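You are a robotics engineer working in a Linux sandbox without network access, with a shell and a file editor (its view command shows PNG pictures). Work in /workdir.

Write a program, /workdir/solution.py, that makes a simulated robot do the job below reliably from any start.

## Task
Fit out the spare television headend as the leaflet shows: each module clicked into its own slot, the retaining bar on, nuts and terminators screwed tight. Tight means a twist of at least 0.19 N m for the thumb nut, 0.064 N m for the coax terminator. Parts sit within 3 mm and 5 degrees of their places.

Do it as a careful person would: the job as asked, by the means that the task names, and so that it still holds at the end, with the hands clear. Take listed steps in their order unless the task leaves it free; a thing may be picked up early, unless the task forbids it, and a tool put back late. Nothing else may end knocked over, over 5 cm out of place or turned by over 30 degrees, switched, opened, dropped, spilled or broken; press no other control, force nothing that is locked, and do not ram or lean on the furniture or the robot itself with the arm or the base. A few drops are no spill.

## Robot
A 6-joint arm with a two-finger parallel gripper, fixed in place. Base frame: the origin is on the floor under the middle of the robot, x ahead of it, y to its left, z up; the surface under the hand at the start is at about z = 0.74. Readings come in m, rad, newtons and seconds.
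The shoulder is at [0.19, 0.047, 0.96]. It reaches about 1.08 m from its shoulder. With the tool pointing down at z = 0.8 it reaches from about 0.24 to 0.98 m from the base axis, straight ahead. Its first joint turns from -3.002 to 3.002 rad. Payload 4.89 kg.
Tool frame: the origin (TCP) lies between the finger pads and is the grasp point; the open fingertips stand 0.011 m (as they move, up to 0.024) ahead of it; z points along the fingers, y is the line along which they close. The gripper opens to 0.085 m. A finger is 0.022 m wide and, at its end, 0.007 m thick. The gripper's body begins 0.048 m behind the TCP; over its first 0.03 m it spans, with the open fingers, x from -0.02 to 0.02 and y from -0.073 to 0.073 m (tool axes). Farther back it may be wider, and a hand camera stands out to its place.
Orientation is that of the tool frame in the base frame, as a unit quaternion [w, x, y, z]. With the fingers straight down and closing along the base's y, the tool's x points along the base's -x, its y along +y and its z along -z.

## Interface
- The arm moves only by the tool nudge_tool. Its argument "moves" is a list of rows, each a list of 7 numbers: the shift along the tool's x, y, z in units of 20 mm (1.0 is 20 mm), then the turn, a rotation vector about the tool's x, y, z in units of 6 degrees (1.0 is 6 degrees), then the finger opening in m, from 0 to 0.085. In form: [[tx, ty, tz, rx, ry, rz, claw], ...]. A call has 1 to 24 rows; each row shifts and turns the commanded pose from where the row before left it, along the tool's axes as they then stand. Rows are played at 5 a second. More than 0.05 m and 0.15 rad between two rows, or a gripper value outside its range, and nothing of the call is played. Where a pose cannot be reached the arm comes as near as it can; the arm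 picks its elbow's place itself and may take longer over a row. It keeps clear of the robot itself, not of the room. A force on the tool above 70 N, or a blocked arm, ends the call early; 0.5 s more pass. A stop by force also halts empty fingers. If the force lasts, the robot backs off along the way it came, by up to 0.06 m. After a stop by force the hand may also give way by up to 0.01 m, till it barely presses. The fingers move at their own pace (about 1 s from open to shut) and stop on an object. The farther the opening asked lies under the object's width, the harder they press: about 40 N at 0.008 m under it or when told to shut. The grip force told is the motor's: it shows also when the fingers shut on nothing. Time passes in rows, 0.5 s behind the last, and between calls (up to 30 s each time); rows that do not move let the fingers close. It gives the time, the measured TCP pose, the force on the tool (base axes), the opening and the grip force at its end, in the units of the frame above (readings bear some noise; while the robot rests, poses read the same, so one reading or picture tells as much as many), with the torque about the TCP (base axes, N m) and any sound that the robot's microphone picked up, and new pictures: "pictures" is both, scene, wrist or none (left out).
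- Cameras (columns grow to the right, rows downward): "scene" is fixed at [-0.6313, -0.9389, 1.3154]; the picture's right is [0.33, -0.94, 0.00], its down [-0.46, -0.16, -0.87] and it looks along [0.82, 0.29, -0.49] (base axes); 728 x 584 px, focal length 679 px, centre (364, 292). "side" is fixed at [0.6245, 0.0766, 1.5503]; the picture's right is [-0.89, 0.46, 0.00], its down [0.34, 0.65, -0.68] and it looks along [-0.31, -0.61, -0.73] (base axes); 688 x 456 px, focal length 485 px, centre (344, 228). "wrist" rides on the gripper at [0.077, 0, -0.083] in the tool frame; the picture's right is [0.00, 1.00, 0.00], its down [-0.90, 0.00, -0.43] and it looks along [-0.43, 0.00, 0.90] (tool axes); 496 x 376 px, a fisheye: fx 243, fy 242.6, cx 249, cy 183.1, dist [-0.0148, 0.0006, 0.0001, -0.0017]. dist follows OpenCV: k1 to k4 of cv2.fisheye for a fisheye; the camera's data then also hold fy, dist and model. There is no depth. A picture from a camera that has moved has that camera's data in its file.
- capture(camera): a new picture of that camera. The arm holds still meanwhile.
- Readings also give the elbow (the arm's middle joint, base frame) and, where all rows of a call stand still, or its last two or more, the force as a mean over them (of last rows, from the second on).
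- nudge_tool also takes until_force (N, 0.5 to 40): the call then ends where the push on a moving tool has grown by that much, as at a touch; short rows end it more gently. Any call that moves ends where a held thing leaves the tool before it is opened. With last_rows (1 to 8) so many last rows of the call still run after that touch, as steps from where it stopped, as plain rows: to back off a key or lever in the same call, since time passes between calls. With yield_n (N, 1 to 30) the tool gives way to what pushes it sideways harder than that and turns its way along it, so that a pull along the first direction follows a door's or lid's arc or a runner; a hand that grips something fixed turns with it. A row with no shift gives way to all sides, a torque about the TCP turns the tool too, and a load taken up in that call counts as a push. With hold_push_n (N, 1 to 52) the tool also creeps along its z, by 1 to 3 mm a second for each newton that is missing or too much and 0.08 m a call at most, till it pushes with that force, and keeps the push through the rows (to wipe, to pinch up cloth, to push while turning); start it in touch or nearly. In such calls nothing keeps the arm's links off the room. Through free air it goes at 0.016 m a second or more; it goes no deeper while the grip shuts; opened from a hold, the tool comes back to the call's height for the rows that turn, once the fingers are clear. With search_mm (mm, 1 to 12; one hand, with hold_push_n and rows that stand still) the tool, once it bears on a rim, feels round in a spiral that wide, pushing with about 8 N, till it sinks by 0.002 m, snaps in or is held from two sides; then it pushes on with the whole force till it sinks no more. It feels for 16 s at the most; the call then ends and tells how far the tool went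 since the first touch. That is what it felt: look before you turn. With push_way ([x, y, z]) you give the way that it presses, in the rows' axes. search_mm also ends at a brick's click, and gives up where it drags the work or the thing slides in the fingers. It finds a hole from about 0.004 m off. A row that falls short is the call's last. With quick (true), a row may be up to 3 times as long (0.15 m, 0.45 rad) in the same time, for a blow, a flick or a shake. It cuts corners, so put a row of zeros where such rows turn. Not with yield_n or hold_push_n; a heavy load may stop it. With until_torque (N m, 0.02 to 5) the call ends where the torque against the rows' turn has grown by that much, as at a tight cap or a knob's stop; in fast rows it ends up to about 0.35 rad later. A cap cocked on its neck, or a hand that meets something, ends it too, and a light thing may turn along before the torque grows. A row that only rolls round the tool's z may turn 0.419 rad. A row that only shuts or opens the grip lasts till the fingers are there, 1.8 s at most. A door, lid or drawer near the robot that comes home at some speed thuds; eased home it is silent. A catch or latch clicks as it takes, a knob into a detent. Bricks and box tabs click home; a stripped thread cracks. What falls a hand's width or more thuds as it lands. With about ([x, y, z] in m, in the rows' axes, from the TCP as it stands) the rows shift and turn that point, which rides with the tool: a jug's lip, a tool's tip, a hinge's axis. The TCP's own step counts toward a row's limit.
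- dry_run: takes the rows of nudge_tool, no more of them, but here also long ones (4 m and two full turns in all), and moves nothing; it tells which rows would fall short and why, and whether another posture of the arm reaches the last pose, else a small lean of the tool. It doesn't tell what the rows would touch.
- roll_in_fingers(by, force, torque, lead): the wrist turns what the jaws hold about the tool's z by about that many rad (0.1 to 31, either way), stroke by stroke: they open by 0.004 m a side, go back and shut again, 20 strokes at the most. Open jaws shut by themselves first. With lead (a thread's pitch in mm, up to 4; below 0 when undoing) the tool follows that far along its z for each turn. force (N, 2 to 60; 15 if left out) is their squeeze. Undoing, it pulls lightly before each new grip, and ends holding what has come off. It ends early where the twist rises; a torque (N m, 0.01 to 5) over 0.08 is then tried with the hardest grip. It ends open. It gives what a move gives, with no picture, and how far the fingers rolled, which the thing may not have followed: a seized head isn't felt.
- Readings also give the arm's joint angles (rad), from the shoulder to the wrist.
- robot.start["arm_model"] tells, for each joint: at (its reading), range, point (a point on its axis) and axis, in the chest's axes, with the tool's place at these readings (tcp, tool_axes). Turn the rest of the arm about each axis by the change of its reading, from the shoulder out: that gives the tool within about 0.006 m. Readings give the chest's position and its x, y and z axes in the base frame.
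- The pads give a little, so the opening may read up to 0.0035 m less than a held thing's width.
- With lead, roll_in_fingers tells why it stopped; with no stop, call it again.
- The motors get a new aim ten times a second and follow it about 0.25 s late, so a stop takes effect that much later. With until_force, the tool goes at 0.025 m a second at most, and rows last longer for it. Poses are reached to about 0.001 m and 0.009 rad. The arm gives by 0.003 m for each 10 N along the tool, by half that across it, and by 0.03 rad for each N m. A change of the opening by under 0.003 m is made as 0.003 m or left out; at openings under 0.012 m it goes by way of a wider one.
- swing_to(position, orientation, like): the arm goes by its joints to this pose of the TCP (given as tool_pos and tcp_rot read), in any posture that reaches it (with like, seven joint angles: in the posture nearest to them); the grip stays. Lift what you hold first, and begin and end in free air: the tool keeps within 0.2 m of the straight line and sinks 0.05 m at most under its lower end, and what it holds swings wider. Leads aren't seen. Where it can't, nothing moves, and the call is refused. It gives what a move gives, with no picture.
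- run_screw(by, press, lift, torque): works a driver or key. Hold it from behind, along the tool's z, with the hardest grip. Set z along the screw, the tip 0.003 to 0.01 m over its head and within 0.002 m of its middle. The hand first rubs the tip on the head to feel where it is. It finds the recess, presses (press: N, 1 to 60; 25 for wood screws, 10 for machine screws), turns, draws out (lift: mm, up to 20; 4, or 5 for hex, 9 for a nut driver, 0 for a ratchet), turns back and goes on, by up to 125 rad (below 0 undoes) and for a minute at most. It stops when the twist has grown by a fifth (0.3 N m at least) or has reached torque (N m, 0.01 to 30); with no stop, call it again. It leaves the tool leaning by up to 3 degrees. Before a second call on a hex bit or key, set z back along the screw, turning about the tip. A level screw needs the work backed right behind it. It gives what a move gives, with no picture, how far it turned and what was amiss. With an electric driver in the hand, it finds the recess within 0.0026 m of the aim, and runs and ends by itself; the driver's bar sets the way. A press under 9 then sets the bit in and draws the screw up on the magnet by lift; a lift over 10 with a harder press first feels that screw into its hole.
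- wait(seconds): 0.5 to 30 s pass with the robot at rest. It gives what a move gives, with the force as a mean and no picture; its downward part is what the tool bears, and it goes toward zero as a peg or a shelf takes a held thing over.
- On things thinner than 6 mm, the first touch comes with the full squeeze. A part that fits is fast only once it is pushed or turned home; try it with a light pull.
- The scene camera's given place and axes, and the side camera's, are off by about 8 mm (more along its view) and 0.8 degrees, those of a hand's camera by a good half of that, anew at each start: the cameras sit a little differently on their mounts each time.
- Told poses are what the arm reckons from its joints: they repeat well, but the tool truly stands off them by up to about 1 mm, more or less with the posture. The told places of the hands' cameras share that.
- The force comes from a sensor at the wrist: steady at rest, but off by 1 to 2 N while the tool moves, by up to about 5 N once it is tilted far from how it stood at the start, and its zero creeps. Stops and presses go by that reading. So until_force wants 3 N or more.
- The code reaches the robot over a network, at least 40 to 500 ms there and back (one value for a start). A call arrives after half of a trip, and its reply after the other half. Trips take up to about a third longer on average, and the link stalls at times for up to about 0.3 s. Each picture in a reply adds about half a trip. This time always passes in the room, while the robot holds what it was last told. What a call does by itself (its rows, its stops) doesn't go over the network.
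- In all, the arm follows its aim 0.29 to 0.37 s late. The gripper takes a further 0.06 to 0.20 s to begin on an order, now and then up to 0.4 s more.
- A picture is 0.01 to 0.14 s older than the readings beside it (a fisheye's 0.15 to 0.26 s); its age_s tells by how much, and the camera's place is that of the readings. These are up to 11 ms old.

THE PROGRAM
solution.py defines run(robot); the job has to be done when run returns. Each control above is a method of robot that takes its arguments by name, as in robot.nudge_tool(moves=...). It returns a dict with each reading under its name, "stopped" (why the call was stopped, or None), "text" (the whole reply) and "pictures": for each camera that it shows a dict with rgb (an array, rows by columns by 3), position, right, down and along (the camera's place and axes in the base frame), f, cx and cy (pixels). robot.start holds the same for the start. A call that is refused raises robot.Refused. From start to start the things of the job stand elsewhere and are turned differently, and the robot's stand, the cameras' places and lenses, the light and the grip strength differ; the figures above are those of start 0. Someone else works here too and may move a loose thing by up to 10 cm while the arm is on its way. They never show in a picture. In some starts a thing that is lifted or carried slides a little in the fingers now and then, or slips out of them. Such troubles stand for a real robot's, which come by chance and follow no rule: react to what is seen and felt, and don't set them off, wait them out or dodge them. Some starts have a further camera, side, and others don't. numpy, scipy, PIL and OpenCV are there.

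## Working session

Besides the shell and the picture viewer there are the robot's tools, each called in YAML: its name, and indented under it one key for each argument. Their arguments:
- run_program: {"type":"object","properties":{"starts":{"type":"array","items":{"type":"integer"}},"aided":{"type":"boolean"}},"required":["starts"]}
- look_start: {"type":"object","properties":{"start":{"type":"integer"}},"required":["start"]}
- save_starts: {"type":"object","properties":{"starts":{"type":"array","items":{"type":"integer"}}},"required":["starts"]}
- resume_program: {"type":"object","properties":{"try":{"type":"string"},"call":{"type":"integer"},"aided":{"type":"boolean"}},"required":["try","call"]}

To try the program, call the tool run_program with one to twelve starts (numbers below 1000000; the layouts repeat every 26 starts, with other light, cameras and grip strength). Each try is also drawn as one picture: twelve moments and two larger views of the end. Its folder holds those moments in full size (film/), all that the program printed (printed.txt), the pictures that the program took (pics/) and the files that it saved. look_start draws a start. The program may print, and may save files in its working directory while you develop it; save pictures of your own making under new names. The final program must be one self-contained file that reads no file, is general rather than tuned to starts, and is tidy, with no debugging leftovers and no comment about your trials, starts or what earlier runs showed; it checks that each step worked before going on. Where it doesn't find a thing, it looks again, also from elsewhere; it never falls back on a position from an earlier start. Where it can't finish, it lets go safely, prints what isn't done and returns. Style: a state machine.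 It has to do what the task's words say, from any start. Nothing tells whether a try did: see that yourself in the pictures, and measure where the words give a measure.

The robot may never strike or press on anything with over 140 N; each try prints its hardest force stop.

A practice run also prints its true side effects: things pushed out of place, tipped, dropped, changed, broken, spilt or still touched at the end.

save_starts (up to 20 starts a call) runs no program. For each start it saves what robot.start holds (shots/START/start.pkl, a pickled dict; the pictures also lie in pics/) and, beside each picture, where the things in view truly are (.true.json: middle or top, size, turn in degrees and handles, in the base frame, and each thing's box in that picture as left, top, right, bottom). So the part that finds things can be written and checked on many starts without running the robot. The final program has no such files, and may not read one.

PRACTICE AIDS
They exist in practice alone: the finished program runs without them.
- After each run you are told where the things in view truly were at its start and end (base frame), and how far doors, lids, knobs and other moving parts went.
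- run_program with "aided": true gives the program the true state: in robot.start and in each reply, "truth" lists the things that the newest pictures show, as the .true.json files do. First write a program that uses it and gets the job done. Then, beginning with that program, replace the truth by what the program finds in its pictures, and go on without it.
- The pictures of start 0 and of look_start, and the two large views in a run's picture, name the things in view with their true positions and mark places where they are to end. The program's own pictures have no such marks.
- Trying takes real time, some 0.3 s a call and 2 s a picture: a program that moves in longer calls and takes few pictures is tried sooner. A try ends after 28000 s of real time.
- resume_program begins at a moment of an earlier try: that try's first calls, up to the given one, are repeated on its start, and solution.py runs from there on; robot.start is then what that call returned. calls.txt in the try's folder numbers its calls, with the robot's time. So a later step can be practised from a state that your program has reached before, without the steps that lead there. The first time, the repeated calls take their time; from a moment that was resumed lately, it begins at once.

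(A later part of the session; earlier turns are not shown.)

```bash
cd /workdir && cp solution.py /tmp/final_038.py && sed -n 1,30p solution.py && cat src/i_job.py | head -420
```

```text
"""Fits out the spare television headend: modules, retaining bar, thumb nuts and terminators.

The things are found with the wrist camera, by fitting their known shapes to its pictures. A part
that cannot be taken in a hold that suits its place is put down on bare table and taken anew. Each
step is checked by sight, touch or sound; after a setback the hand backs off and looks again.
"""
import collections
import copy
import functools
import itertools

import cv2
import numpy as np
from scipy.spatial import ConvexHull
from scipy.spatial.transform import Rotation

# --------------------------------------------------------------------------------------------
# Poses are 4 x 4 matrices; lengths are in metres and angles in radians.
# --------------------------------------------------------------------------------------------
MM = 1e-3
DEG = np.pi / 180
UP = np.array([0.0, 0.0, 1.0])


def pose(xyz=(0, 0, 0), rotvec=(0, 0, 0)):
    T = np.eye(4)
    T[:3, :3] = cv2.Rodrigues(np.array(rotvec, float))[0]
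    T[:3, 3] = xyz
    return T

from g_arm import *  # BUILD-DROP

# --------------------------------------------------------------------------------------------
# The job, as a state machine: each state is a method that returns the next one
# --------------------------------------------------------------------------------------------
PATIENCE = 18  # setbacks that are borne for one part
SQUEEZE = 0.010  # the fingers are asked to close by this much more than a part's width
SURVEY = [(-0.42, -0.18), (-0.42, 0.12), (-0.14, 0.15), (0.14, 0.15), (0.42, 0.12), (0.42, -0.18), (0.14, -0.2), (-0.14, -0.2)]
BESIDE = [(-0.12, -0.16), (0.12, -0.16), (0.12, 0.14), (-0.12, 0.14)]
CLOSE_UPS = [(-0.1, (0.5, 0, -1), 0), (-0.08, (0, 0, -1), 90), (0, (0, 0.55, -1), 90),  # where along the chassis, which way, and the roll
             (0.12, (0, 0.3, -1), 90), (0.1, (-0.5, 0, -1), 180), (0.1, (0, -0.1, -1), -90)]
PROBES = [(0, 0), (2, 0), (-2, 0), (0, 2), (0, -2), (4, 0), (-4, 0)]  # mm along and across the chassis, to feel for a slot's guides


class Job:
    def __init__(self, robot):
        self.arm, self.scene = Arm(robot), Scene()
        self.pilot = Pilot(self.arm, self.scene)
        self.part = self.scene.chassis  # the thing in work
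        self.views = []  # the newest views of it
        self.last_seen = None  # where to look for it first, once it is lost
        self.move = None
        self.held = None  # its pose in the tool's frame, while it is in the fingers
        self.target = None  # the tool's pose that puts it in its place
        self.attempt = None  # the tool's pose for picking it up or putting it down, while that is being tried
        self.refuge = None  # the pose to which the hand backs off after a setback
        self.tries = 0
        self.rechecked = set()  # what has been measured anew since the last step or setback
        self.to_go = 0.0  # how far a cap has still to be screwed down

    def run(self):
        state = self.find_chassis
        while state is not None:
            trace_state(self, state)  # BUILD-DROP
            try:
                state = state()
            except Exception as trouble:  # whatever went wrong, the hand has to be backed off safely
                trace_trouble(trouble)  # BUILD-DROP
                state = self.after(trouble)

    # ---- finding the things ----

    def find_chassis(self):
        scene, pilot, chassis = self.scene, self.pilot, self.scene.chassis
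        floor = grid(shift(z=scene.table), 1.1, 1.1)
        floor = floor[:, floor[0, :, 0] > -0.4]
        views = [self.arm.look()]
        self.arm.camera.balance(views)
        chassis.pose = None
        bearing = np.arctan2(self.arm.tool[1, 3], self.arm.tool[0, 3])
        for turn in np.radians([0, 40, -40, 80, -80, 120, -120]):
            for cloud, odds in itertools.islice(patches_of_colour(chassis.kind, [Sighting(views[-1], "red frame")], floor, 0.06), 2):
                near = pilot.look_round(odds @ cloud, 0.4, 3)
                fit = scene.find(chassis, near, floor)
                if fit.merit > 0.5:
                    chassis.pose, self.views = fit.pose, near
                    return self.survey
            views += pilot.look_at(apply(rot_z(bearing + turn), (0.65, 0, scene.table)), 0.5)
            self.arm.camera.balance(views)
        raise Setback("the chassis is not in sight")

    def look_over_table(self, stray=0.0):
        spots = SURVEY + self.scene.rng.normal(size=np.shape(SURVEY)) * stray
        return [view for xy in spots for view in self.pilot.look_at(apply(self.scene.chassis.pose, (*xy, 0)), 0.42)]

    def survey(self):
        scene, chassis = self.scene, self.scene.chassis
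        views = self.views + self.look_over_table()
        self.arm.camera.balance(views)
        scene.square_up(views, mount_spread=(1, 1, 1, 0.2, 0.2, 0.2))
        if not scene.calibrate(views, 1):
            raise Setback("the chassis does not fit its pictures")
        scene.map_table(views)
        for x, way, roll in CLOSE_UPS:
            views += self.pilot.look_at(apply(chassis.pose, (x, 0, PLATE * MM)), 0.22, chassis.pose[:3, :3] @ way, yaw_of(chassis.pose) + roll * DEG)
        self.views = views
        return self.feel_height

    def feel_height(self):
        """Touches the chassis's plate, since the pictures leave its height in doubt."""
        arm, scene = self.arm, self.scene
        over = scene.chassis.pose @ shift(0.135, 0.012, PLATE * MM + finger_reach(0) + 0.07)
        self.refuge = self.pilot.reach(*self.handiest([over @ rot_z(turn) @ DOWN for turn in (np.pi / 2, -np.pi / 2)]), opening=0.0)
        if not (arm.line(shift(z=-0.06) @ self.refuge, step=0.005, until_force=5) and arm.touch(shift(z=-0.082) @ self.refuge, 3)):
            raise Setback("its plate is not at the height that the pictures show")
        scene.table = arm.tool[2, 3] - finger_reach(0) - PLATE * MM
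        arm.line(self.refuge)
        self.refuge = None
        if not scene.calibrate(self.views, 0.01):
            raise Setback("the chassis does not fit its pictures")
        return self.take_stock

    def take_stock(self):
        scene, views = self.scene, self.views
        scene.seek(scene.module_stand, views, scene.floor, 0.4)
        if scene.seek(scene.card_stand, views, scene.floor, 0.35):
            above = self.pilot.look_round(scene.card_stand.centre + 0.05 * UP, 0.26, 3)
            scene.find_cards(above)
            views = views + above
        for part in scene.parts:
            if part.pose is None:
                scene.seek(part, views, scene.floor)
        for stand in scene.card_stand, scene.module_stand:
            if stand.pose is not None:
                scene.follow(stand, scene.views_of(stand, stand.centre, views))
        scene.map_clutter(views)
        return self.choose

    def find_stand_again(self):
        """A card is not where it stood, so the stand may have been moved with all its cards."""
        scene, stand = self.scene, self.scene.card_stand
        self.rechecked.add(stand)
        views = self.pilot.look_round(self.last_seen if stand.pose is None else stand.centre + 0.05 * UP, 0.33, 3)
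        before = {card: card.pose for card in scene.parts if scene.in_stand(card)}
        for card in before:
            card.pose = None
        if scene.seek(stand, views, grid(shift(*self.last_seen[:2], scene.table), 0.25, 0.25), 0.35):
            scene.find_cards(views)
        for card, T in before.items():
            card.pose = T if card.pose is None else card.pose
        return self.inspect

    def choose(self):
        """The next part. Where one has been given up, only its twin may still follow, as the steps have their order."""
        left = [part for part in self.scene.parts if not part.done]
        self.part = next((part for part in left if part.kind is left[0].kind and part.setbacks < PATIENCE), None)
        self.last_seen, self.tries, self.rechecked = None, 0, set()
        if self.part is None:
            self.part = self.scene.chassis
            return self.withdraw
        return self.search if self.part.pose is None else self.inspect

    def search(self):
        """Looks for the part where it was lost, then all over the table, and closely wherever its colour shows."""
        scene, part = self.scene, self.part
        part.pose = None
        if self.last_seen is not None and self.seek_at(self.last_seen):
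            return self.inspect
        views = self.look_over_table(stray=0.05)
        scene.refresh(None, views, part)
        if scene.seek(part, views, scene.floor) or any(map(self.seek_at, scene.likely_spots(part, views))):
            return self.inspect
        self.last_seen = scene.seat(part)[:3, 3] if self.last_seen is None else self.last_seen + scene.rng.normal(size=3) * 0.1
        raise Setback("it is not in sight")

    def seek_at(self, point):
        spot = np.r_[point[:2], self.scene.table]
        views = self.pilot.look_round(spot + 0.05 * UP, 0.28, 3)
        self.scene.refresh(spot, views, self.part)
        return self.scene.seek_near(self.part, views, spot)

    def inspect(self):
        """Measures the part from close by."""
        scene, part = self.scene, self.part
        self.last_seen, self.attempt = part.centre, None
        self.views = self.pilot.look_round(part.centre, max(0.18, 1.6 * part.shape.radius), 2, part)
        if part is scene.bar:  # views from over its length leave its height in doubt
            across = np.cross(UP, part.pose[:3, 0])
            way = np.copysign(0.6, across @ (scene.chassis.centre - part.centre)) * across - UP
            self.views += self.pilot.look_at(part.centre, 0.25, way, subject=part)
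        in_stand = scene.in_stand(part)
        found = scene.follow(part, self.views)
        moved = np.linalg.norm(part.centre - self.last_seen)
        if in_stand and (moved > 0.008 or not found) and scene.card_stand not in self.rechecked:
            return self.find_stand_again
        if not found:
            return self.search
        if moved > 0.02 or part.failed:
            scene.refresh(self.last_seen, self.views, part)
        if moved > 0.02:
            raise Setback("it is not where it was")
        if part.kind.round:
            axis = part.pose[:3, 2]
            lying = abs(axis[2]) < 0.7
            for way in (-1, 1) if lying else ():
                self.views += self.pilot.look_at(part.centre, 0.17, way * axis - 0.9 * UP, subject=part)
            if not scene.orient(part, self.views) and not lying:  # a lying cap is stood up and seen again in any case
                raise Setback("its ends are not in sight")
        on_side = part is scene.bar and not scene.is_placed(part) and not scene.align(part, self.views)
        scene.polish(part, self.views)
        return self.tip_over if on_side and part.setbacks else self.plan

    # ---- picking up and carrying ----

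    def plan(self):
        part = self.part
        if self.scene.is_placed(part):
            return self.press if part.is_module else self.take_to_screw if part.thread else self.tick_off
        self.move = Planner(self.scene, self.arm.kin, part).from_rest()
        return self.drag if self.move is None else self.approach

    def drag(self):
        """Draws a part that the hand cannot grip a little way over the table."""
        stroke = Planner(self.scene, self.arm.kin, self.part).drag()
        if stroke is not None:
            self.draw(*stroke, push=12)
        raise Setback("the hand could not get at it")

    def tip_over(self):
        """Rolls the bar off its side, where it lies flat and within reach."""
        stroke = Planner(self.scene, self.arm.kin, self.part).tip()
        if stroke is None or self.part.kind.settled(self.part.pose, self.scene.table) is None:
            return self.plan
        self.draw(*stroke, push=6)
        raise Setback("it lay on its side")

    def draw(self, tool, way, push):
        """Sets the tips of the shut fingers on the part, and draws them along."""
        arm = self.arm
        self.refuge = self.pilot.reach(shift(z=0.04) @ tool, opening=0.0)
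        if arm.touch(shift(z=-0.006) @ tool, 3):
            arm.play([], still=8, hold_push_n=push, push_way=arm.down())
            arm.line(shift(*way) @ arm.tool, step=0.002, hold_push_n=push, push_way=arm.down())
            self.part.pose, self.refuge = shift(*way) @ self.part.pose, shift(z=0.04) @ arm.tool

    def approach(self):
        """Goes to the part and makes sure that it is still there."""
        part, move = self.part, self.move
        self.attempt = move.tool
        self.pilot.reach(move.tool @ shift(z=-STAND_OFF), opening=move.grasp.gape)
        held, view = inv(move.tool) @ part.pose, self.arm.look()
        if not self.scene.confirm(part, view):
            raise Setback("it is not where it was")
        self.scene.polish(part, [*self.views, view])
        self.move = move._replace(tool=part.pose @ inv(held))
        return self.grasp

    def grasp(self):
        arm, move = self.arm, self.move
        self.refuge = arm.aim
        arm.line(move.tool @ shift(z=-0.045))
        if not arm.line(move.tool, step=0.004, until_force=6, still=2):
            if self.scene.in_stand(self.part):  # its handle may be at the other end
                self.part.pose = self.part.pose @ rot_z(np.pi)
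            raise Setback("the fingers met something")
        miss = inv(arm.tool) @ move.tool
        arm.grip(move.grasp.width - SQUEEZE)
        if not -4.5 * MM < arm.opening - move.grasp.width < 2.5 * MM:
            arm.grip(move.grasp.gape)
            raise Setback("the fingers did not close on it")
        self.hold(pose(miss[:3, 3] * (1, 0, 1), rotvec_of(miss) * (0, 1, 0)) @ move.cock @ inv(move.tool) @ self.part.pose)
        return self.lift

    def hold(self, held):
        self.held, self.part.pose = held, None
        self.arm.held_width, self.pilot.load = self.arm.opening, load_of(self.part, held)

    def forget_load(self):
        self.held = self.arm.held_width = self.pilot.load = None

    def release(self):
        """Opens the fingers and draws them back."""
        arm = self.arm
        self.part.pose = arm.tool @ self.held
        self.forget_load()
        arm.grip(self.move.grasp.gape)
        self.refuge = arm.aim @ shift(z=-STAND_OFF)
        if not arm.line(self.refuge, step=0.008):
            raise Setback("the hand was stopped on leaving it")
        self.refuge = None

    def lift(self):
        arm, start = self.arm, self.arm.aim
        self.refuge = None
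        if not arm.line(shift(z=self.move.lift) @ start, step=0.005, until_force=15):
            arm.touch(start, 5)
            self.release()
            raise Setback("it is caught on something")
        if self.part.kind.round and self.move.to_seat:  # a cap stands out against the table, but not against the chassis
            self.measure_hold(arm.look())
        return self.carry

    def measure_hold(self, view):
        kind, expected = self.part.kind, self.held
        self.hold(self.scene.in_fingers(self.part, view, expected))
        if gap(self.held, expected)[1] > 10 * DEG and not kind.round or self.move.to_seat and not kind.fit_for_seat(self.held):
            raise Setback("it has swung in the fingers")

    def goal(self):
        return self.scene.chassis.pose @ self.move.target if self.move.to_seat else self.move.target

    def over_goal(self):
        """The tool's pose that holds the part clear over the place where it is to go."""
        sunk = self.scene.table - apply(self.goal(), self.part.shape.corners)[:, 2].min()
        return shift(z=self.part.hover if self.move.to_seat else LIFT + sunk) @ self.goal() @ inv(self.held)

    def carry(self):
        """Takes the part over its place, and measures it in the fingers."""
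        arm, part, move = self.arm, self.part, self.move
        over, self.attempt = self.over_goal(), self.goal() @ inv(self.held)
        if move.to_seat and over[2, 2] > -0.95:  # a leaning hand's load hides what is under it
            back = -unit(over[:3, 0] * (1, 1, 0))
            if self.pilot.travel((shift(*(far * back + 0.02 * UP)) @ over for far in (0.13, 0.09)), pictures="wrist") is not None:
                if self.sight_chassis(arm.look()) is None:
                    return self.find_chassis_again
        self.refuge = self.pilot.reach(over, pictures="wrist")
        view = arm.look()
        if not (part.kind.round and move.to_seat):
            self.measure_hold(view)
        if not move.to_seat:
            self.target = move.target @ inv(self.held)
            return self.put_down
        chassis = self.sight_chassis(view)
        if chassis is None:
            return self.find_chassis_again
        self.target = chassis @ move.target @ inv(self.held)
        self.tries += 1
        return self.insert if part.is_module else self.start_thread if part.thread else self.lay_bar

    def sight_chassis(self, view):
        """Many of its edges lie in shadow, so few will do, unless the part has missed its place before."""
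        T = self.scene.sight_chassis(view, [(self.part.shape, view.tool @ self.held)], 0.55 if self.tries > 1 else 0.3)
        return self.scene.chassis.pose if T is None and self.scene.chassis in self.rechecked else T

    def find_chassis_again(self):
        """Looks at spots beside the chassis, since the load hides the middle of each picture."""
        scene, chassis = self.scene, self.scene.chassis
        self.refuge = None
        views = [view for xy in BESIDE for view in self.pilot.look_at(apply(chassis.pose, (*xy, 0)), 0.38)]
        for view in views:
            view.mark_load(self.part.shape, self.held)
        if not scene.follow(chassis, views):
            raise Setback("the chassis is not in sight")
        scene.square_up(views)
        scene.polish(chassis, views)
        scene.put_chassis(chassis.pose)
        self.rechecked.add(chassis)
        return self.plan_again

    def plan_again(self):
        """Finds a way on for the part in the fingers; after many tries it is put down to be taken anew."""
        set_down = self.tries > 0 and (self.tries % 2 == 0 or self.part.kind.round) or self.part.setbacks % 5 == 4
        self.move = Planner(self.scene, self.arm.kin, self.part).from_hand(self.move.grasp, self.held, set_down) or self.move
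        return self.carry

    def height(self):
        """How far the held part stands over its target."""
        return (self.arm.tool @ self.held)[2, 3] - (self.target @ self.held)[2, 3]

    def lower(self, height, force):
        """Goes down until the part is this far over its target. Tells whether it got there untouched."""
        return self.arm.line(shift(z=height) @ self.target, step=0.004, until_force=force, still=2)

    def put_down(self):
        if self.lower(0.006, 10):
            self.arm.touch(shift(z=-0.012) @ self.target, 3)
        self.release()
        self.part.moves += 1
        if self.part.moves % 4 == 0:
            raise Setback("it has been taken anew many times")
        return self.inspect

    # ---- modules ----

    def insert(self):
        """Eases the module into the mouth of its slot, and pushes it down its guides as far as the fingers have room."""
        arm, space = self.arm, self.pilot.space()
        depth = next((h for h in (0.002, 0.007) if space.room(shift(z=h) @ self.target, arm.opening) > 0), LET_GO)
        arm.line(shift(z=self.part.hover) @ self.target)
        arm.heard = ""
        if self.lower(0.082, 6) and self.feel_for_guides():
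            self.lower(depth, 20)
        if self.height() > 0.025:
            raise Setback("it did not go into its slot")
        rise = self.height()
        self.release()
        self.part.pose = shift(z=rise) @ self.scene.seat(self.part)
        return self.press

    def feel_for_guides(self):
        """Tells whether the module has entered its guides, whose tops lie a little under the plate."""
        arm = self.arm
        for probe in PROBES:
            aside = shift(*(self.scene.chassis.pose[:3, :2] @ probe * MM)) @ self.target
            if any(probe) and not arm.line(shift(z=0.078) @ aside, step=0.004, until_force=10, still=1):
                break
            if not arm.touch(shift(z=0.06) @ aside, 13):
                note(f"  guides at {probe}")  # BUILD-DROP
                self.target = blend(self.target, aside, 0.6)
                return True
            if self.height() > 0.077:
                break
        return False

    def press(self):
        """Pushes a module home with the tips of the shut fingers."""
        arm, part, seat = self.arm, self.part, self.scene.seat(self.part)
        home = seat @ shift(0, HANDLE_Y * MM, HANDLE_TOP * MM + finger_reach(0))
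        rise = part.pose[2, 3] - seat[2, 3] + 0.015
        self.refuge = self.pilot.reach(*self.handiest([home @ shift(z=rise) @ rot_z(k * np.pi / 2) @ DOWN for k in range(4)]), opening=0.0)
        for force in (25, 38):
            if arm.line(shift(z=-rise - 0.022) @ self.refuge, step=0.003, until_force=force, still=2):
                raise Setback("it is not in its slot")
            height = arm.tool[2, 3] - home[2, 3]
            note(f"  press {height * 1e3:.1f} {arm.heard}")  # BUILD-DROP
            arm.line(self.refuge)
            if "snap" in arm.heard and height < 2 * MM:
                return self.tick_off
        if height > 0.8 * MM:
            raise Setback("it did not click home")
        return self.tick_off

    def handiest(self, goals):
        """Those of the goals that the arm can take, the nearest first."""
        solved = [(self.arm.kin.solve(T), T) for T in goals]
        return [T for _, T in sorted(((np.abs(q - self.arm.q).max(), T) for q, T in solved if q is not None), key=lambda pair: pair[0])]

    # ---- the bar ----

    def feel_for_hole(self):
        self.arm.play([], still=6, hold_push_n=8, search_mm=4, push_way=self.arm.down())

    def lay_bar(self):
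        arm = self.arm
        arm.line(shift(z=self.part.hover) @ self.target)
        for _ in range(3):
            arm.touch(shift(z=-0.004) @ self.target, 4)
            if self.height() < 0.008:
                self.release()
                return self.inspect
```

```bash
cd /workdir && sed -n 421,900p src/i_job.py
```

```text
            self.feel_for_hole()
            self.target = shift(z=-self.height()) @ arm.tool
        raise Setback("it did not go over the studs")

    # ---- nuts and terminators ----

    def start_thread(self):
        """Sets the cap on its stud or port."""
        arm, part = self.arm, self.part
        length = part.thread.top * MM - part.seat[2, 3]
        arm.line(shift(z=part.hover) @ self.target)
        if not arm.touch(self.target, 3):
            raise Setback("it met no thread")
        if self.height() > length - 1.5 * MM:
            self.feel_for_hole()
        note(f"  on thread {self.height() * 1e3:.1f} of {length * 1e3:.1f}")  # BUILD-DROP
        if self.height() > length + 1 * MM or np.linalg.norm((arm.tool - self.target)[:2, 3]) > 5 * MM:
            raise Setback("it did not find its thread")
        return self.catch_thread

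    def catch_thread(self):
        """Turns the cap back and forth under a light push, without letting go. Its thread has caught if a light pull does not lift it."""
        arm = self.arm
        back = np.clip(-0.5 - arm.q[5], -3.2, 0)
        for turn in back, min(3.2, 2.8 - arm.q[5] - back):
            axis = shift(*apply(arm.tool @ self.held, self.part.shape.centre))
            turns = np.linspace(0, turn, int(abs(turn) / 0.14) + 2)[1:]
            arm.play([axis @ rot_z(-angle) @ inv(axis) @ arm.tool for angle in turns], hold_push_n=6)
        self.to_go = self.height()
        if not arm.touch(shift(z=0.012) @ arm.tool, 3):
            raise Setback("its thread did not catch")
        note(f"  caught {self.to_go * 1e3:.1f} {self.height() * 1e3:.1f}")  # BUILD-DROP
        arm.line(shift(z=self.to_go - self.height()) @ arm.tool)
        return self.screw

    def take_to_screw(self):
        """Takes hold of a cap that sits on its thread already."""
        arm, part, grasp = self.arm, self.part, self.part.kind.grasps[0]
        seat = self.scene.seat(part)
        there = shift(*(part.centre - apply(seat, part.shape.centre))) @ seat
        over = self.handiest([shift(z=0.03) @ there @ turn @ grasp.tool for turn in part.kind.turns])
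        self.refuge = self.pilot.reach(*over, opening=grasp.gape)
        self.move = Move(grasp, None, None, 0, part.seat, True)
        if not arm.line(shift(z=-0.03) @ self.refuge, step=0.004, until_force=6, still=2):
            raise Setback("the fingers met something")
        self.held = inv(arm.tool) @ there
        self.target = seat @ inv(self.held)
        self.to_go = self.height()
        return self.screw

    def screw(self):
        """Rolls the cap down its thread until the twist rises, which has to be near the thread's end."""
        arm, part = self.arm, self.part
        self.forget_load()
        part.pose = self.scene.seat(part)
        self.refuge = shift(z=0.04) @ arm.tool
        while self.to_go > -0.005:
            self.to_go -= arm.roll(part.thread) / (2 * np.pi) * part.thread.pitch * MM
            note(f"  screw {self.to_go * 1e3:.1f} hand {(arm.tool - self.target)[2, 3] * 1e3:.1f} off {((arm.tool - self.target)[:2, 3] * 1e3).round(1)} tilt {np.arccos(-arm.tool[2, 2]) / DEG:.1f}")  # BUILD-DROP
            if arm.stopped:
                break
            arm.line(frame((*arm.tool[:2, 3], self.target[2, 3] + max(self.to_go, 0)), arm.tool[:3, 1], -UP), still=2)
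        tight = "rose to the torque" in arm.stopped
        arm.grip(self.move.grasp.gape)
        arm.line(shift(z=0.04) @ arm.tool, step=0.008)
        self.refuge = None
        if not tight or self.to_go > 0.003:
            raise Setback("it did not come tight")
        return self.tick_off

    # ---- the end of a step, and of the job ----

    def tick_off(self):
        self.part.done, self.part.pose, self.refuge = True, self.scene.seat(self.part), None
        return self.choose

    def withdraw(self):
        """Leaves the hand clear of the work."""
        self.pilot.travel(shift(z=rise) @ self.arm.aim for rise in (0.15, 0.08, 0.04))
        return self.finish

    def finish(self):
        left = [part.name for part in self.scene.parts if not part.done]
        print("Not done: " + ", ".join(left) if left else "The headend is fitted out.")
        return None

    # ---- setbacks ----

    def after(self, trouble):
        part = self.part
        print(f"{part.name}: {trouble}")
        note(f"!! {part.name}: {trouble}")  # BUILD-DROP
        part.setbacks += 1
        self.rechecked = set()
        if isinstance(trouble, Dropped):
            self.last_seen = apply(self.arm.tool @ self.held, part.shape.centre)
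            self.forget_load()
            self.arm.claw = min(self.move.grasp.gape, 0.085)
        elif self.attempt is not None:
            part.failed.append(self.attempt)
        self.attempt = None
        return self.back_off if part.setbacks < PATIENCE + 3 else self.finish

    def back_off(self):
        """Draws the hand back. A part that does not come along is let go where it sticks."""
        arm, part = self.arm, self.part
        refuge, self.refuge = shift(z=0.02) @ arm.aim if self.refuge is None else self.refuge, None
        if self.held is None:
            arm.line(refuge, step=0.008, until_force=25)
        elif arm.touch(refuge, 4 if part.thread else 15) and self.move.to_seat and gap(arm.tool @ self.held, self.goal())[0] < part.hover:
            self.release()
        if part.setbacks >= PATIENCE:
            return self.give_up
        if part is self.scene.chassis:
            return self.find_chassis
        if self.held is not None:
            return self.plan_again
        return self.search if part.pose is None else self.inspect

    def give_up(self):
        """Puts down what the hand holds."""
        if self.held is not None:
            self.move = Planner(self.scene, self.arm.kin, self.part).from_hand(self.move.grasp, self.held, True) or self.move
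            self.pilot.travel([self.over_goal()], until_force=15)
            self.arm.touch(shift(z=self.scene.table - self.arm.aim[2, 3]) @ self.arm.aim, 6)
            self.release()
        return self.withdraw if self.part is self.scene.chassis else self.choose


def run(robot):
    Job(robot).run()
```

run_program:
  starts: [189,190,191,192,193,194,195,196,197,198,199,200]
  aided: false

```text
start 189: the program ran to its end; ended at 2132 s after 560 calls; force stops 0; side effects: none; picture: runs/038_start189/film.png
truly, at the start (base frame, m): retaining bar middle [0.688, -0.577, 0.747], turned 55.0 degrees; power module middle [0.318, -0.463, 0.763], turned -158.0 degrees; fan module middle [0.202, -0.915, 0.758], turned 117.0 degrees; channel card middle [0.722, -0.308, 0.799], turned -148.0 degrees; channel card middle [0.625, -0.239, 0.799], turned -148.0 degrees; channel card middle [0.761, -0.284, 0.799], turned -148.0 degrees; channel card middle [0.743, -0.166, 0.799], turned -148.0 degrees; channel card middle [0.683, -0.332, 0.799], turned -148.0 degrees; channel card middle [0.703, -0.19, 0.799], turned -148.0 degrees; blank filler middle [0.576, -0.15, 0.752], turned -139.0 degrees; thumb nut middle [0.05, -0.696, 0.748], turned 25.0 degrees; thumb nut middle [0.295, -0.654, 0.748], turned 35.0 degrees; coax terminator middle [0.514, -0.666, 0.747], turned 164.0 degrees; coax terminator middle [0.496, -0.745, 0.747], turned 145.0 degrees; card stand middle [0.714, -0.251, 0.758], turned -148.0 degrees
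truly, at the end (base frame, m): retaining bar middle [0.497, -0.459, 0.843], turned 45.0 degrees; power module middle [0.604, -0.411, 0.806], turned -135.0 degrees; fan module middle [0.445, -0.57, 0.806], turned -135.0 degrees; channel card middle [0.578, -0.438, 0.805], turned -135.0 degrees; channel card middle [0.56, -0.456, 0.805], turned -135.0 degrees; channel card middle [0.541, -0.475, 0.805], turned -135.0 degrees; channel card middle [0.523, -0.493, 0.805], turned -135.0 degrees; channel card middle [0.504, -0.511, 0.805], turned -135.0 degrees; channel card middle [0.486, -0.53, 0.805], turned -135.0 degrees; blank filler middle [0.468, -0.548, 0.809], turned -135.0 degrees; thumb nut middle [0.39, -0.565, 0.858], turned -49.0 degrees; thumb nut middle [0.602, -0.354, 0.858], turned -30.0 degrees; coax terminator middle [0.41, -0.645, 0.845], turned -50.0 degrees; coax terminator middle [0.38, -0.615, 0.845], turned -7.0 degrees; headend chassis middle [0.509, -0.509, 0.799], turned -135.0 degrees; module stand middle [0.348, -0.769, 0.758], turned -135.0 degrees
power module: it has swung in the fingers
blank filler: it slipped out of the fingers
left thumb nut: it did not come tight
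rear terminator: it slipped out of the fingers
rear terminator: it slipped out of the fingers
The headend is fitted out.

start 190: the program ran to its end; ended at 1737 s after 429 calls; force stops 0; side effects: none; picture: runs/038_start190/film.png
truly, at the start (base frame, m): retaining bar middle [0.407, 0.308, 0.747], turned -102.0 degrees; power module middle [0.82, 0.346, 0.763], turned 112.0 degrees; fan module middle [0.572, -0.107, 0.758], turned -61.0 degrees; channel card middle [0.648, 0.643, 0.799], turned -83.0 degrees; channel card middle [0.544, 0.584, 0.799], turned -83.0 degrees; channel card middle [0.642, 0.689, 0.799], turned -83.0 degrees; channel card middle [0.527, 0.721, 0.799], turned -83.0 degrees; channel card middle [0.653, 0.597, 0.799], turned -83.0 degrees; channel card middle [0.533, 0.675, 0.799], turned -83.0 degrees; blank filler middle [0.442, 0.532, 0.752], turned 44.0 degrees; thumb nut middle [0.583, 0.083, 0.748], turned -103.0 degrees; thumb nut middle [0.868, 0.217, 0.748], turned -13.0 degrees; coax terminator middle [0.921, -0.012, 0.747], turned -23.0 degrees; coax terminator middle [0.686, -0.053, 0.747], turned -151.0 degrees
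truly, at the end (base frame, m): retaining bar middle [0.626, 0.374, 0.843], turned -90.0 degrees; power module middle [0.668, 0.486, 0.806], turned -90.0 degrees; fan module middle [0.668, 0.261, 0.806], turned -90.0 degrees; channel card middle [0.669, 0.449, 0.805], turned -90.0 degrees; channel card middle [0.669, 0.423, 0.805], turned -90.0 degrees; channel card middle [0.669, 0.397, 0.805], turned -90.0 degrees; channel card middle [0.669, 0.371, 0.805], turned -90.0 degrees; channel card middle [0.668, 0.345, 0.805], turned -90.0 degrees; channel card middle [0.669, 0.319, 0.805], turned -90.0 degrees; blank filler middle [0.668, 0.293, 0.809], turned -90.0 degrees; thumb nut middle [0.626, 0.226, 0.858], turned -21.0 degrees; thumb nut middle [0.626, 0.525, 0.858], turned 42.0 degrees; coax terminator middle [0.696, 0.184, 0.845], turned -166.0 degrees; coax terminator middle [0.654, 0.184, 0.845], turned -64.0 degrees; headend chassis middle [0.67, 0.35, 0.799], turned -90.0 degrees; module stand middle [0.74, 0.052, 0.758], turned -90.0 degrees
fan module: it is not where it was
The headend is fitted out.

start 191: the program ran to its end; ended at 1766 s after 430 calls; force stops 0; side effects: none; picture: runs/038_start191/film.png
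truly, at the start (base frame, m): retaining bar middle [0.355, 0.388, 0.747], turned 114.0 degrees; power module middle [0.738, 0.12, 0.763], turned -30.0 degrees; fan module middle [0.483, -0.16, 0.758], turned -175.0 degrees; channel card middle [0.733, 0.562, 0.799], turned -91.0 degrees; channel card middle [0.623, 0.517, 0.799], turned -91.0 degrees; channel card middle [0.734, 0.608, 0.799], turned -91.0 degrees; channel card middle [0.624, 0.655, 0.799], turned -91.0 degrees; channel card middle [0.733, 0.516, 0.799], turned -91.0 degrees; channel card middle [0.624, 0.609, 0.799], turned -91.0 degrees; blank filler middle [0.359, 0.462, 0.761], turned 18.0 degrees; thumb nut middle [0.583, -0.188, 0.748], turned 111.0 degrees; thumb nut middle [0.455, 0.135, 0.748], turned 164.0 degrees; coax terminator middle [0.754, -0.013, 0.747], turned -63.0 degrees; coax terminator middle [0.277, -0.065, 0.747], turned -107.0 degrees; headend chassis middle [0.57, 0.25, 0.799], turned -90.0 degrees
truly, at the end (base frame, m): retaining bar middle [0.527, 0.276, 0.843], turned 90.0 degrees; power module middle [0.568, 0.386, 0.806], turned -90.0 degrees; fan module middle [0.568, 0.161, 0.806], turned -90.0 degrees; channel card middle [0.569, 0.349, 0.805], turned -90.0 degrees; channel card middle [0.569, 0.323, 0.805], turned -90.0 degrees; channel card middle [0.569, 0.297, 0.805], turned -90.0 degrees; channel card middle [0.568, 0.271, 0.805], turned -90.0 degrees; channel card middle [0.569, 0.245, 0.805], turned -90.0 degrees; channel card middle [0.568, 0.219, 0.805], turned -90.0 degrees; blank filler middle [0.568, 0.193, 0.809], turned -90.0 degrees; thumb nut middle [0.526, 0.126, 0.858], turned 24.0 degrees; thumb nut middle [0.526, 0.425, 0.858], turned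 -128.0 degrees; coax terminator middle [0.554, 0.084, 0.845], turned 71.0 degrees; coax terminator middle [0.596, 0.084, 0.845], turned 90.0 degrees; headend chassis middle [0.57, 0.25, 0.799], turned -90.0 degrees; module stand middle [0.64, -0.048, 0.758], turned -90.0 degrees
front terminator: it did not find its thread
The headend is fitted out.

start 192: the program ran to its end; ended at 2126 s after 534 calls; force stops 0; side effects: none; picture: runs/038_start192/film.png
truly, at the start (base frame, m): retaining bar middle [0.506, -0.088, 0.747], turned -79.0 degrees; power module middle [0.729, -0.566, 0.763], turned -62.0 degrees; fan module middle [0.783, -0.235, 0.758], turned 29.0 degrees; channel card middle [0.714, 0.232, 0.799], turned -102.0 degrees; channel card middle [0.597, 0.211, 0.799], turned -102.0 degrees; channel card middle [0.724, 0.277, 0.799], turned -102.0 degrees; channel card middle [0.626, 0.345, 0.799], turned -102.0 degrees; channel card middle [0.705, 0.187, 0.799], turned -102.0 degrees; channel card middle [0.617, 0.301, 0.799], turned -102.0 degrees; blank filler middle [0.768, 0.057, 0.752], turned 62.0 degrees; thumb nut middle [0.425, -0.196, 0.748], turned 127.0 degrees; thumb nut middle [0.724, -0.057, 0.748], turned 57.0 degrees; coax terminator middle [0.781, -0.343, 0.747], turned -108.0 degrees; coax terminator middle [0.373, -0.306, 0.747], turned 113.0 degrees; module stand middle [0.69, -0.397, 0.758], turned -90.0 degrees; headend chassis middle [0.62, -0.1, 0.799], turned -90.0 degrees
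truly, at the end (base frame, m): retaining bar middle [0.576, -0.074, 0.843], turned -90.0 degrees; power module middle [0.618, 0.036, 0.806], turned -90.0 degrees; fan module middle [0.618, -0.189, 0.806], turned -90.0 degrees; channel card middle [0.618, -0.001, 0.805], turned -90.0 degrees; channel card middle [0.618, -0.027, 0.805], turned -90.0 degrees; channel card middle [0.618, -0.053, 0.805], turned -90.0 degrees; channel card middle [0.618, -0.079, 0.805], turned -90.0 degrees; channel card middle [0.618, -0.105, 0.805], turned -90.0 degrees; channel card middle [0.618, -0.131, 0.805], turned -90.0 degrees; blank filler middle [0.618, -0.157, 0.809], turned -90.0 degrees; thumb nut middle [0.576, 0.075, 0.858], turned 45.0 degrees; thumb nut middle [0.576, -0.224, 0.858], turned -169.0 degrees; coax terminator middle [0.646, -0.266, 0.845], turned -83.0 degrees; coax terminator middle [0.604, -0.266, 0.845], turned 177.0 degrees; headend chassis middle [0.62, -0.1, 0.799], turned -90.0 degrees; module stand middle [0.69, -0.397, 0.758], turned -90.0 degrees
white card: it slipped out of the fingers
rear terminator: it slipped out of the fingers
rear terminator: it slipped out of the fingers
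The headend is fitted out.

start 193: the program ran to its end; ended at 1938 s after 473 calls; force stops 0; side effects: none; picture: runs/038_start193/film.png
truly, at the start (base frame, m): retaining bar middle [0.61, 0.409, 0.747], turned -43.0 degrees; power module middle [0.984, 0.134, 0.763], turned -84.0 degrees; fan module middle [0.773, 0.181, 0.758], turned -74.0 degrees; channel card middle [0.464, 0.654, 0.799], turned -43.0 degrees; channel card middle [0.423, 0.542, 0.799], turned -43.0 degrees; channel card middle [0.43, 0.685, 0.799], turned -43.0 degrees; channel card middle [0.322, 0.636, 0.799], turned -43.0 degrees; channel card middle [0.498, 0.622, 0.799], turned -43.0 degrees; channel card middle [0.356, 0.604, 0.799], turned -43.0 degrees; blank filler middle [0.273, 0.712, 0.752], turned 105.0 degrees; thumb nut middle [0.63, 0.246, 0.748], turned 85.0 degrees; thumb nut middle [0.681, 0.272, 0.748], turned 157.0 degrees; coax terminator middle [1.076, 0.21, 0.747], turned 32.0 degrees; coax terminator middle [0.726, 0.064, 0.747], turned -113.0 degrees
truly, at the end (base frame, m): retaining bar middle [0.637, 0.46, 0.843], turned -45.0 degrees; power module middle [0.588, 0.568, 0.806], turned -45.0 degrees; fan module middle [0.747, 0.41, 0.806], turned -45.0 degrees; channel card middle [0.614, 0.543, 0.805], turned -45.0 degrees; channel card middle [0.633, 0.524, 0.805], turned -45.0 degrees; channel card middle [0.651, 0.506, 0.805], turned -45.0 degrees; channel card middle [0.67, 0.488, 0.805], turned -45.0 degrees; channel card middle [0.688, 0.469, 0.805], turned -45.0 degrees; channel card middle [0.706, 0.451, 0.805], turned -45.0 degrees; blank filler middle [0.725, 0.432, 0.809], turned -45.0 degrees; thumb nut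 middle [0.742, 0.355, 0.858], turned 33.0 degrees; thumb nut middle [0.531, 0.566, 0.858], turned -170.0 degrees; coax terminator middle [0.821, 0.375, 0.845], turned 176.0 degrees; coax terminator middle [0.792, 0.345, 0.845], turned 81.0 degrees; headend chassis middle [0.686, 0.474, 0.799], turned -45.0 degrees; module stand middle [0.946, 0.313, 0.758], turned -45.0 degrees
fan module: it is not where it was
The headend is fitted out.

start 194: the program ran to its end; ended at 1888 s after 488 calls; force stops 0; side effects: none; picture: runs/038_start194/film.png
truly, at the start (base frame, m): retaining bar middle [0.512, -0.361, 0.747], turned 90.0 degrees; power module middle [0.821, -0.607, 0.763], turned 167.0 degrees; fan module middle [0.827, -0.374, 0.758], turned 35.0 degrees; channel card middle [0.732, 0.006, 0.799], turned -90.0 degrees; channel card middle [0.622, -0.041, 0.799], turned -90.0 degrees; channel card middle [0.731, 0.052, 0.799], turned -90.0 degrees; channel card middle [0.621, 0.097, 0.799], turned -90.0 degrees; channel card middle [0.732, -0.04, 0.799], turned -90.0 degrees; channel card middle [0.621, 0.051, 0.799], turned -90.0 degrees; blank filler middle [0.763, -0.115, 0.752], turned -19.0 degrees; thumb nut middle [0.553, -0.589, 0.748], turned 117.0 degrees; thumb nut middle [0.483, -0.596, 0.748], turned 101.0 degrees; coax terminator middle [0.706, -0.422, 0.747], turned 48.0 degrees; coax terminator middle [0.423, -0.717, 0.747], turned -94.0 degrees; card stand middle [0.678, 0.028, 0.758], turned -90.0 degrees
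truly, at the end (base frame, m): retaining bar middle [0.576, -0.275, 0.843], turned -90.0 degrees; power module middle [0.618, -0.164, 0.806], turned -90.0 degrees; fan module middle [0.618, -0.389, 0.806], turned -90.0 degrees; channel card middle [0.618, -0.201, 0.805], turned -90.0 degrees; channel card middle [0.618, -0.227, 0.805], turned -90.0 degrees; channel card middle [0.618, -0.253, 0.805], turned -90.0 degrees; channel card middle [0.618, -0.279, 0.805], turned -90.0 degrees; channel card middle [0.618, -0.305, 0.805], turned -90.0 degrees; channel card middle [0.618, -0.331, 0.805], turned -90.0 degrees; blank filler middle [0.618, -0.357, 0.809], turned -90.0 degrees; thumb nut middle [0.576, -0.424, 0.858], turned 91.0 degrees; thumb nut middle [0.575, -0.125, 0.858], turned 45.0 degrees; coax terminator middle [0.604, -0.466, 0.845], turned -47.0 degrees; coax terminator middle [0.646, -0.466, 0.845], turned 104.0 degrees; headend chassis middle [0.62, -0.3, 0.799], turned -90.0 degrees; module stand middle [0.69, -0.597, 0.758], turned -90.0 degrees
power module: it has swung in the fingers
The headend is fitted out.

start 195: the program ran to its end; ended at 1920 s after 463 calls; force stops 0; side effects: none; picture: runs/038_start195/film.png
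truly, at the start (base frame, m): retaining bar middle [0.224, -0.51, 0.747], turned 55.0 degrees; power module middle [0.061, -0.979, 0.763], turned -7.0 degrees; fan module middle [-0.009, -0.811, 0.758], turned -114.0 degrees; channel card middle [0.595, -0.371, 0.799], turned -123.0 degrees; channel card middle [0.478, -0.35, 0.799], turned -123.0 degrees; channel card middle [0.62, -0.332, 0.799], turned -123.0 degrees; channel card middle [0.552, -0.234, 0.799], turned -123.0 degrees; channel card middle [0.571, -0.41, 0.799], turned -123.0 degrees; channel card middle [0.528, -0.273, 0.799], turned -123.0 degrees; blank filler middle [0.52, -0.638, 0.752], turned 138.0 degrees; thumb nut middle [0.117, -0.755, 0.748], turned -100.0 degrees; thumb nut middle [0.395, -0.69, 0.748], turned 135.0 degrees; coax terminator middle [0.24, -0.962, 0.747], turned -54.0 degrees; coax terminator middle [0.384, -0.85, 0.747], turned 34.0 degrees
truly, at the end (base frame, m): retaining bar middle [0.319, -0.567, 0.843], turned 45.0 degrees; power module middle [0.427, -0.518, 0.806], turned -135.0 degrees; fan module middle [0.268, -0.677, 0.806], turned -135.0 degrees; channel card middle [0.401, -0.544, 0.805], turned -135.0 degrees; channel card middle [0.383, -0.562, 0.805], turned -135.0 degrees; channel card middle [0.365, -0.581, 0.805], turned -135.0 degrees; channel card middle [0.346, -0.599, 0.805], turned -135.0 degrees; channel card middle [0.328, -0.618, 0.805], turned -135.0 degrees; channel card middle [0.31, -0.636, 0.805], turned -135.0 degrees; blank filler middle [0.291, -0.654, 0.809], turned -135.0 degrees; thumb nut middle [0.214, -0.672, 0.858], turned -149.0 degrees; thumb nut middle [0.425, -0.46, 0.858], turned -68.0 degrees; coax terminator middle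 [0.233, -0.751, 0.845], turned 103.0 degrees; coax terminator middle [0.204, -0.721, 0.845], turned 148.0 degrees; headend chassis middle [0.333, -0.615, 0.799], turned -135.0 degrees; module stand middle [0.172, -0.875, 0.758], turned -135.0 degrees
power module: it has swung in the fingers
The headend is fitted out.

start 196: the program ran to its end; ended at 2149 s after 503 calls; force stops 0; side effects: none; picture: runs/038_start196/film.png
truly, at the start (base frame, m): retaining bar middle [0.595, -0.057, 0.747], turned -97.0 degrees; power module middle [0.866, -0.563, 0.763], turned 121.0 degrees; fan module middle [0.722, -0.481, 0.758], turned -129.0 degrees; channel card middle [0.885, 0.213, 0.799], turned -86.0 degrees; channel card middle [0.778, 0.16, 0.799], turned -86.0 degrees; channel card middle [0.882, 0.259, 0.799], turned -86.0 degrees; channel card middle [0.769, 0.297, 0.799], turned -86.0 degrees; channel card middle [0.888, 0.167, 0.799], turned -86.0 degrees; channel card middle [0.772, 0.252, 0.799], turned -86.0 degrees; blank filler middle [0.628, 0.213, 0.752], turned -107.0 degrees; thumb nut middle [0.547, -0.385, 0.748], turned -84.0 degrees; thumb nut middle [0.624, -0.295, 0.748], turned -142.0 degrees; coax terminator middle [0.9, -0.252, 0.747], turned -125.0 degrees; coax terminator middle [0.544, -0.537, 0.747], turned -14.0 degrees
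truly, at the end (base frame, m): retaining bar middle [0.726, -0.075, 0.843], turned -90.0 degrees; power module middle [0.768, 0.036, 0.806], turned -90.0 degrees; fan module middle [0.768, -0.189, 0.806], turned -90.0 degrees; channel card middle [0.768, -0.001, 0.805], turned -90.0 degrees; channel card middle [0.768, -0.027, 0.805], turned -90.0 degrees; channel card middle [0.768, -0.053, 0.805], turned -90.0 degrees; channel card middle [0.768, -0.079, 0.805], turned -90.0 degrees; channel card middle [0.768, -0.105, 0.805], turned -90.0 degrees; channel card middle [0.768, -0.131, 0.805], turned -90.0 degrees; blank filler middle [0.768, -0.157, 0.809], turned -90.0 degrees; thumb nut middle [0.726, -0.224, 0.858], turned -135.0 degrees; thumb nut middle [0.726, 0.075, 0.858], turned 135.0 degrees; coax terminator middle [0.754, -0.266, 0.845], turned 130.0 degrees; coax terminator middle [0.796, -0.266, 0.845], turned 174.0 degrees; headend chassis middle [0.77, -0.1, 0.799], turned -90.0 degrees; module stand middle [0.84, -0.398, 0.758], turned -90.0 degrees
blue card: it slipped out of the fingers
yellow card: it slipped out of the fingers
rear terminator: it slipped out of the fingers
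The headend is fitted out.

start 197: the program ran to its end; ended at 2086 s after 518 calls; force stops 0; side effects: none; picture: runs/038_start197/film.png
truly, at the start (base frame, m): retaining bar middle [0.373, 0.306, 0.747], turned 121.0 degrees; power module middle [0.606, 0.058, 0.763], turned -7.0 degrees; fan module middle [0.892, 0.316, 0.758], turned 116.0 degrees; channel card middle [0.398, 0.695, 0.799], turned -29.0 degrees; channel card middle [0.385, 0.576, 0.799], turned -29.0 degrees; channel card middle [0.358, 0.717, 0.799], turned -29.0 degrees; channel card middle [0.264, 0.644, 0.799], turned -29.0 degrees; channel card middle [0.438, 0.672, 0.799], turned -29.0 degrees; channel card middle [0.304, 0.621, 0.799], turned -29.0 degrees; blank filler middle [0.375, 0.363, 0.76], turned 31.0 degrees; thumb nut middle [0.951, -0.028, 0.748], turned -125.0 degrees; thumb nut middle [0.83, 0.073, 0.748], turned 96.0 degrees; coax terminator middle [0.726, 0.191, 0.747], turned 143.0 degrees; coax terminator middle [0.756, 0.059, 0.747], turned 99.0 degrees; card stand middle [0.352, 0.66, 0.758], turned -29.0 degrees
truly, at the end (base frame, m): retaining bar middle [0.531, 0.355, 0.843], turned 135.0 degrees; power module middle [0.482, 0.462, 0.806], turned -45.0 degrees; fan module middle [0.641, 0.303, 0.806], turned -45.0 degrees; channel card middle [0.509, 0.436, 0.805], turned -45.0 degrees; channel card middle [0.527, 0.418, 0.805], turned -45.0 degrees; channel card middle [0.545, 0.4, 0.805], turned -45.0 degrees; channel card middle [0.564, 0.381, 0.805], turned -45.0 degrees; channel card middle [0.582, 0.363, 0.805], turned -45.0 degrees; channel card middle [0.601, 0.345, 0.805], turned -45.0 degrees; blank filler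 middle [0.619, 0.326, 0.809], turned -45.0 degrees; thumb nut middle [0.636, 0.249, 0.858], turned -110.0 degrees; thumb nut middle [0.425, 0.46, 0.858], turned 43.0 degrees; coax terminator middle [0.686, 0.239, 0.845], turned -179.0 degrees; coax terminator middle [0.716, 0.269, 0.845], turned 67.0 degrees; headend chassis middle [0.58, 0.368, 0.799], turned -45.0 degrees; module stand middle [0.84, 0.207, 0.758], turned -45.0 degrees
front terminator: the hand could not get at it
front terminator: it is not where it was
front terminator: it slipped out of the fingers
The headend is fitted out.

start 198: the program ran to its end; ended at 2024 s after 507 calls; force stops 0; side effects: none; picture: runs/038_start198/film.png
truly, at the start (base frame, m): retaining bar middle [0.535, -0.61, 0.747], turned -132.0 degrees; power module middle [0.016, -0.665, 0.763], turned 94.0 degrees; fan module middle [-0.043, -0.926, 0.758], turned 11.0 degrees; channel card middle [0.625, -0.315, 0.799], turned -112.0 degrees; channel card middle [0.506, -0.316, 0.799], turned -112.0 degrees; channel card middle [0.642, -0.272, 0.799], turned -112.0 degrees; channel card middle [0.558, -0.188, 0.799], turned -112.0 degrees; channel card middle [0.607, -0.358, 0.799], turned -112.0 degrees; channel card middle [0.541, -0.231, 0.799], turned -112.0 degrees; blank filler middle [0.279, -0.411, 0.752], turned 145.0 degrees; thumb nut middle [0.124, -0.531, 0.748], turned 90.0 degrees; thumb nut middle [0.256, -0.979, 0.748], turned -70.0 degrees; coax terminator middle [0.194, -0.629, 0.747], turned 81.0 degrees; coax terminator middle [0.312, -0.956, 0.747], turned -127.0 degrees; headend chassis middle [0.368, -0.58, 0.799], turned -135.0 degrees
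truly, at the end (base frame, m): retaining bar middle [0.354, -0.531, 0.843], turned -135.0 degrees; power module middle [0.462, -0.482, 0.806], turned -135.0 degrees; fan module middle [0.303, -0.641, 0.806], turned -135.0 degrees; channel card middle [0.436, -0.509, 0.805], turned -135.0 degrees; channel card middle [0.418, -0.527, 0.805], turned -135.0 degrees; channel card middle [0.4, -0.545, 0.805], turned -135.0 degrees; channel card middle [0.381, -0.564, 0.805], turned -135.0 degrees; channel card middle [0.363, -0.582, 0.805], turned -135.0 degrees; channel card middle [0.344, -0.6, 0.805], turned -135.0 degrees; blank filler middle [0.326, -0.619, 0.809], turned -135.0 degrees; thumb nut middle [0.46, -0.425, 0.858], turned 16.0 degrees; thumb nut middle [0.249, -0.636, 0.858], turned -66.0 degrees; coax terminator middle [0.269, -0.716, 0.845], turned -91.0 degrees; coax terminator middle [0.239, -0.686, 0.845], turned -6.0 degrees; headend chassis middle [0.368, -0.58, 0.799], turned -135.0 degrees; module stand middle [0.207, -0.84, 0.758], turned -135.0 degrees
right thumb nut: the fingers did not close on it
right thumb nut: it is not where it was
front terminator: it slipped out of the fingers
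The headend is fitted out.

start 199: the program ran to its end; ended at 2294 s after 536 calls; force stops 0; side effects: none; picture: runs/038_start199/film.png
truly, at the start (base frame, m): retaining bar middle [0.424, -0.45, 0.747], turned 39.0 degrees; power module middle [0.208, -0.624, 0.763], turned -107.0 degrees; fan module middle [0.063, -0.808, 0.758], turned 152.0 degrees; channel card middle [0.75, -0.458, 0.799], turned -135.0 degrees; channel card middle [0.639, -0.413, 0.799], turned -135.0 degrees; channel card middle [0.782, -0.425, 0.799], turned -135.0 degrees; channel card middle [0.737, -0.315, 0.799], turned -135.0 degrees; channel card middle [0.717, -0.491, 0.799], turned -135.0 degrees; channel card middle [0.704, -0.348, 0.799], turned -135.0 degrees; blank filler middle [0.627, -0.615, 0.752], turned -156.0 degrees; thumb nut middle [0.202, -0.919, 0.748], turned 74.0 degrees; thumb nut middle [0.13, -0.739, 0.748], turned 43.0 degrees; coax terminator middle [0.34, -0.961, 0.747], turned 26.0 degrees; coax terminator middle [0.454, -0.928, 0.747], turned 173.0 degrees; headend chassis middle [0.439, -0.58, 0.799], turned -135.0 degrees; module stand middle [0.278, -0.84, 0.758], turned -135.0 degrees
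truly, at the end (base frame, m): retaining bar middle [0.426, -0.531, 0.843], turned 45.0 degrees; power module middle [0.533, -0.482, 0.806], turned -135.0 degrees; fan module middle [0.374, -0.641, 0.806], turned -135.0 degrees; channel card middle [0.508, -0.509, 0.805], turned -135.0 degrees; channel card middle [0.489, -0.527, 0.805], turned -135.0 degrees; channel card middle [0.471, -0.546, 0.805], turned -135.0 degrees; channel card middle [0.452, -0.564, 0.805], turned -135.0 degrees; channel card middle [0.434, -0.582, 0.805], turned -135.0 degrees; channel card middle [0.416, -0.601, 0.805], turned -135.0 degrees; blank filler middle [0.397, -0.619, 0.809], turned -135.0 degrees; thumb nut middle [0.32, -0.636, 0.858], turned 112.0 degrees; thumb nut middle [0.531, -0.425, 0.858], turned -22.0 degrees; coax terminator middle [0.31, -0.686, 0.845], turned 120.0 degrees; coax terminator middle [0.34, -0.716, 0.845], turned 170.0 degrees; headend chassis middle [0.439, -0.58, 0.799], turned -135.0 degrees; module stand middle [0.278, -0.84, 0.758], turned -135.0 degrees
front terminator: it slipped out of the fingers
rear terminator: it slipped out of the fingers
rear terminator: it slipped out of the fingers
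The headend is fitted out.

start 200: the program ran to its end; ended at 1879 s after 474 calls; force stops 0; side effects: none; picture: runs/038_start200/film.png
truly, at the start (base frame, m): retaining bar middle [0.351, -0.51, 0.747], turned 59.0 degrees; power module middle [0.486, -0.828, 0.763], turned 155.0 degrees; fan module middle [0.172, -1.02, 0.758], turned 100.0 degrees; channel card middle [0.741, -0.449, 0.799], turned -125.0 degrees; channel card middle [0.624, -0.424, 0.799], turned -125.0 degrees; channel card middle [0.767, -0.411, 0.799], turned -125.0 degrees; channel card middle [0.703, -0.31, 0.799], turned -125.0 degrees; channel card middle [0.715, -0.486, 0.799], turned -125.0 degrees; channel card middle [0.677, -0.348, 0.799], turned -125.0 degrees; blank filler middle [0.407, -0.461, 0.763], turned -26.0 degrees; thumb nut middle [0.149, -0.864, 0.748], turned 1.0 degrees; thumb nut middle [0.203, -0.54, 0.748], turned -23.0 degrees; coax terminator middle [-0.012, -0.882, 0.747], turned -12.0 degrees; coax terminator middle [0.162, -0.803, 0.747], turned 121.0 degrees; headend chassis middle [0.439, -0.65, 0.799], turned -135.0 degrees
truly, at the end (base frame, m): retaining bar middle [0.426, -0.601, 0.843], turned 45.0 degrees; power module middle [0.533, -0.553, 0.806], turned -135.0 degrees; fan module middle [0.374, -0.712, 0.806], turned -135.0 degrees; channel card middle [0.507, -0.579, 0.805], turned -135.0 degrees; channel card middle [0.489, -0.597, 0.805], turned -135.0 degrees; channel card middle [0.471, -0.616, 0.805], turned -135.0 degrees; channel card middle [0.452, -0.634, 0.805], turned -135.0 degrees; channel card middle [0.434, -0.653, 0.805], turned -135.0 degrees; channel card middle [0.415, -0.671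, 0.805], turned -135.0 degrees; blank filler middle [0.397, -0.69, 0.809], turned -135.0 degrees; thumb nut middle [0.32, -0.707, 0.858], turned -44.0 degrees; thumb nut middle [0.531, -0.496, 0.858], turned -105.0 degrees; coax terminator middle [0.339, -0.786, 0.845], turned 68.0 degrees; coax terminator middle [0.31, -0.756, 0.845], turned -130.0 degrees; headend chassis middle [0.438, -0.65, 0.799], turned -135.0 degrees; module stand middle [0.278, -0.91, 0.758], turned -135.0 degrees
The headend is fitted out.
```

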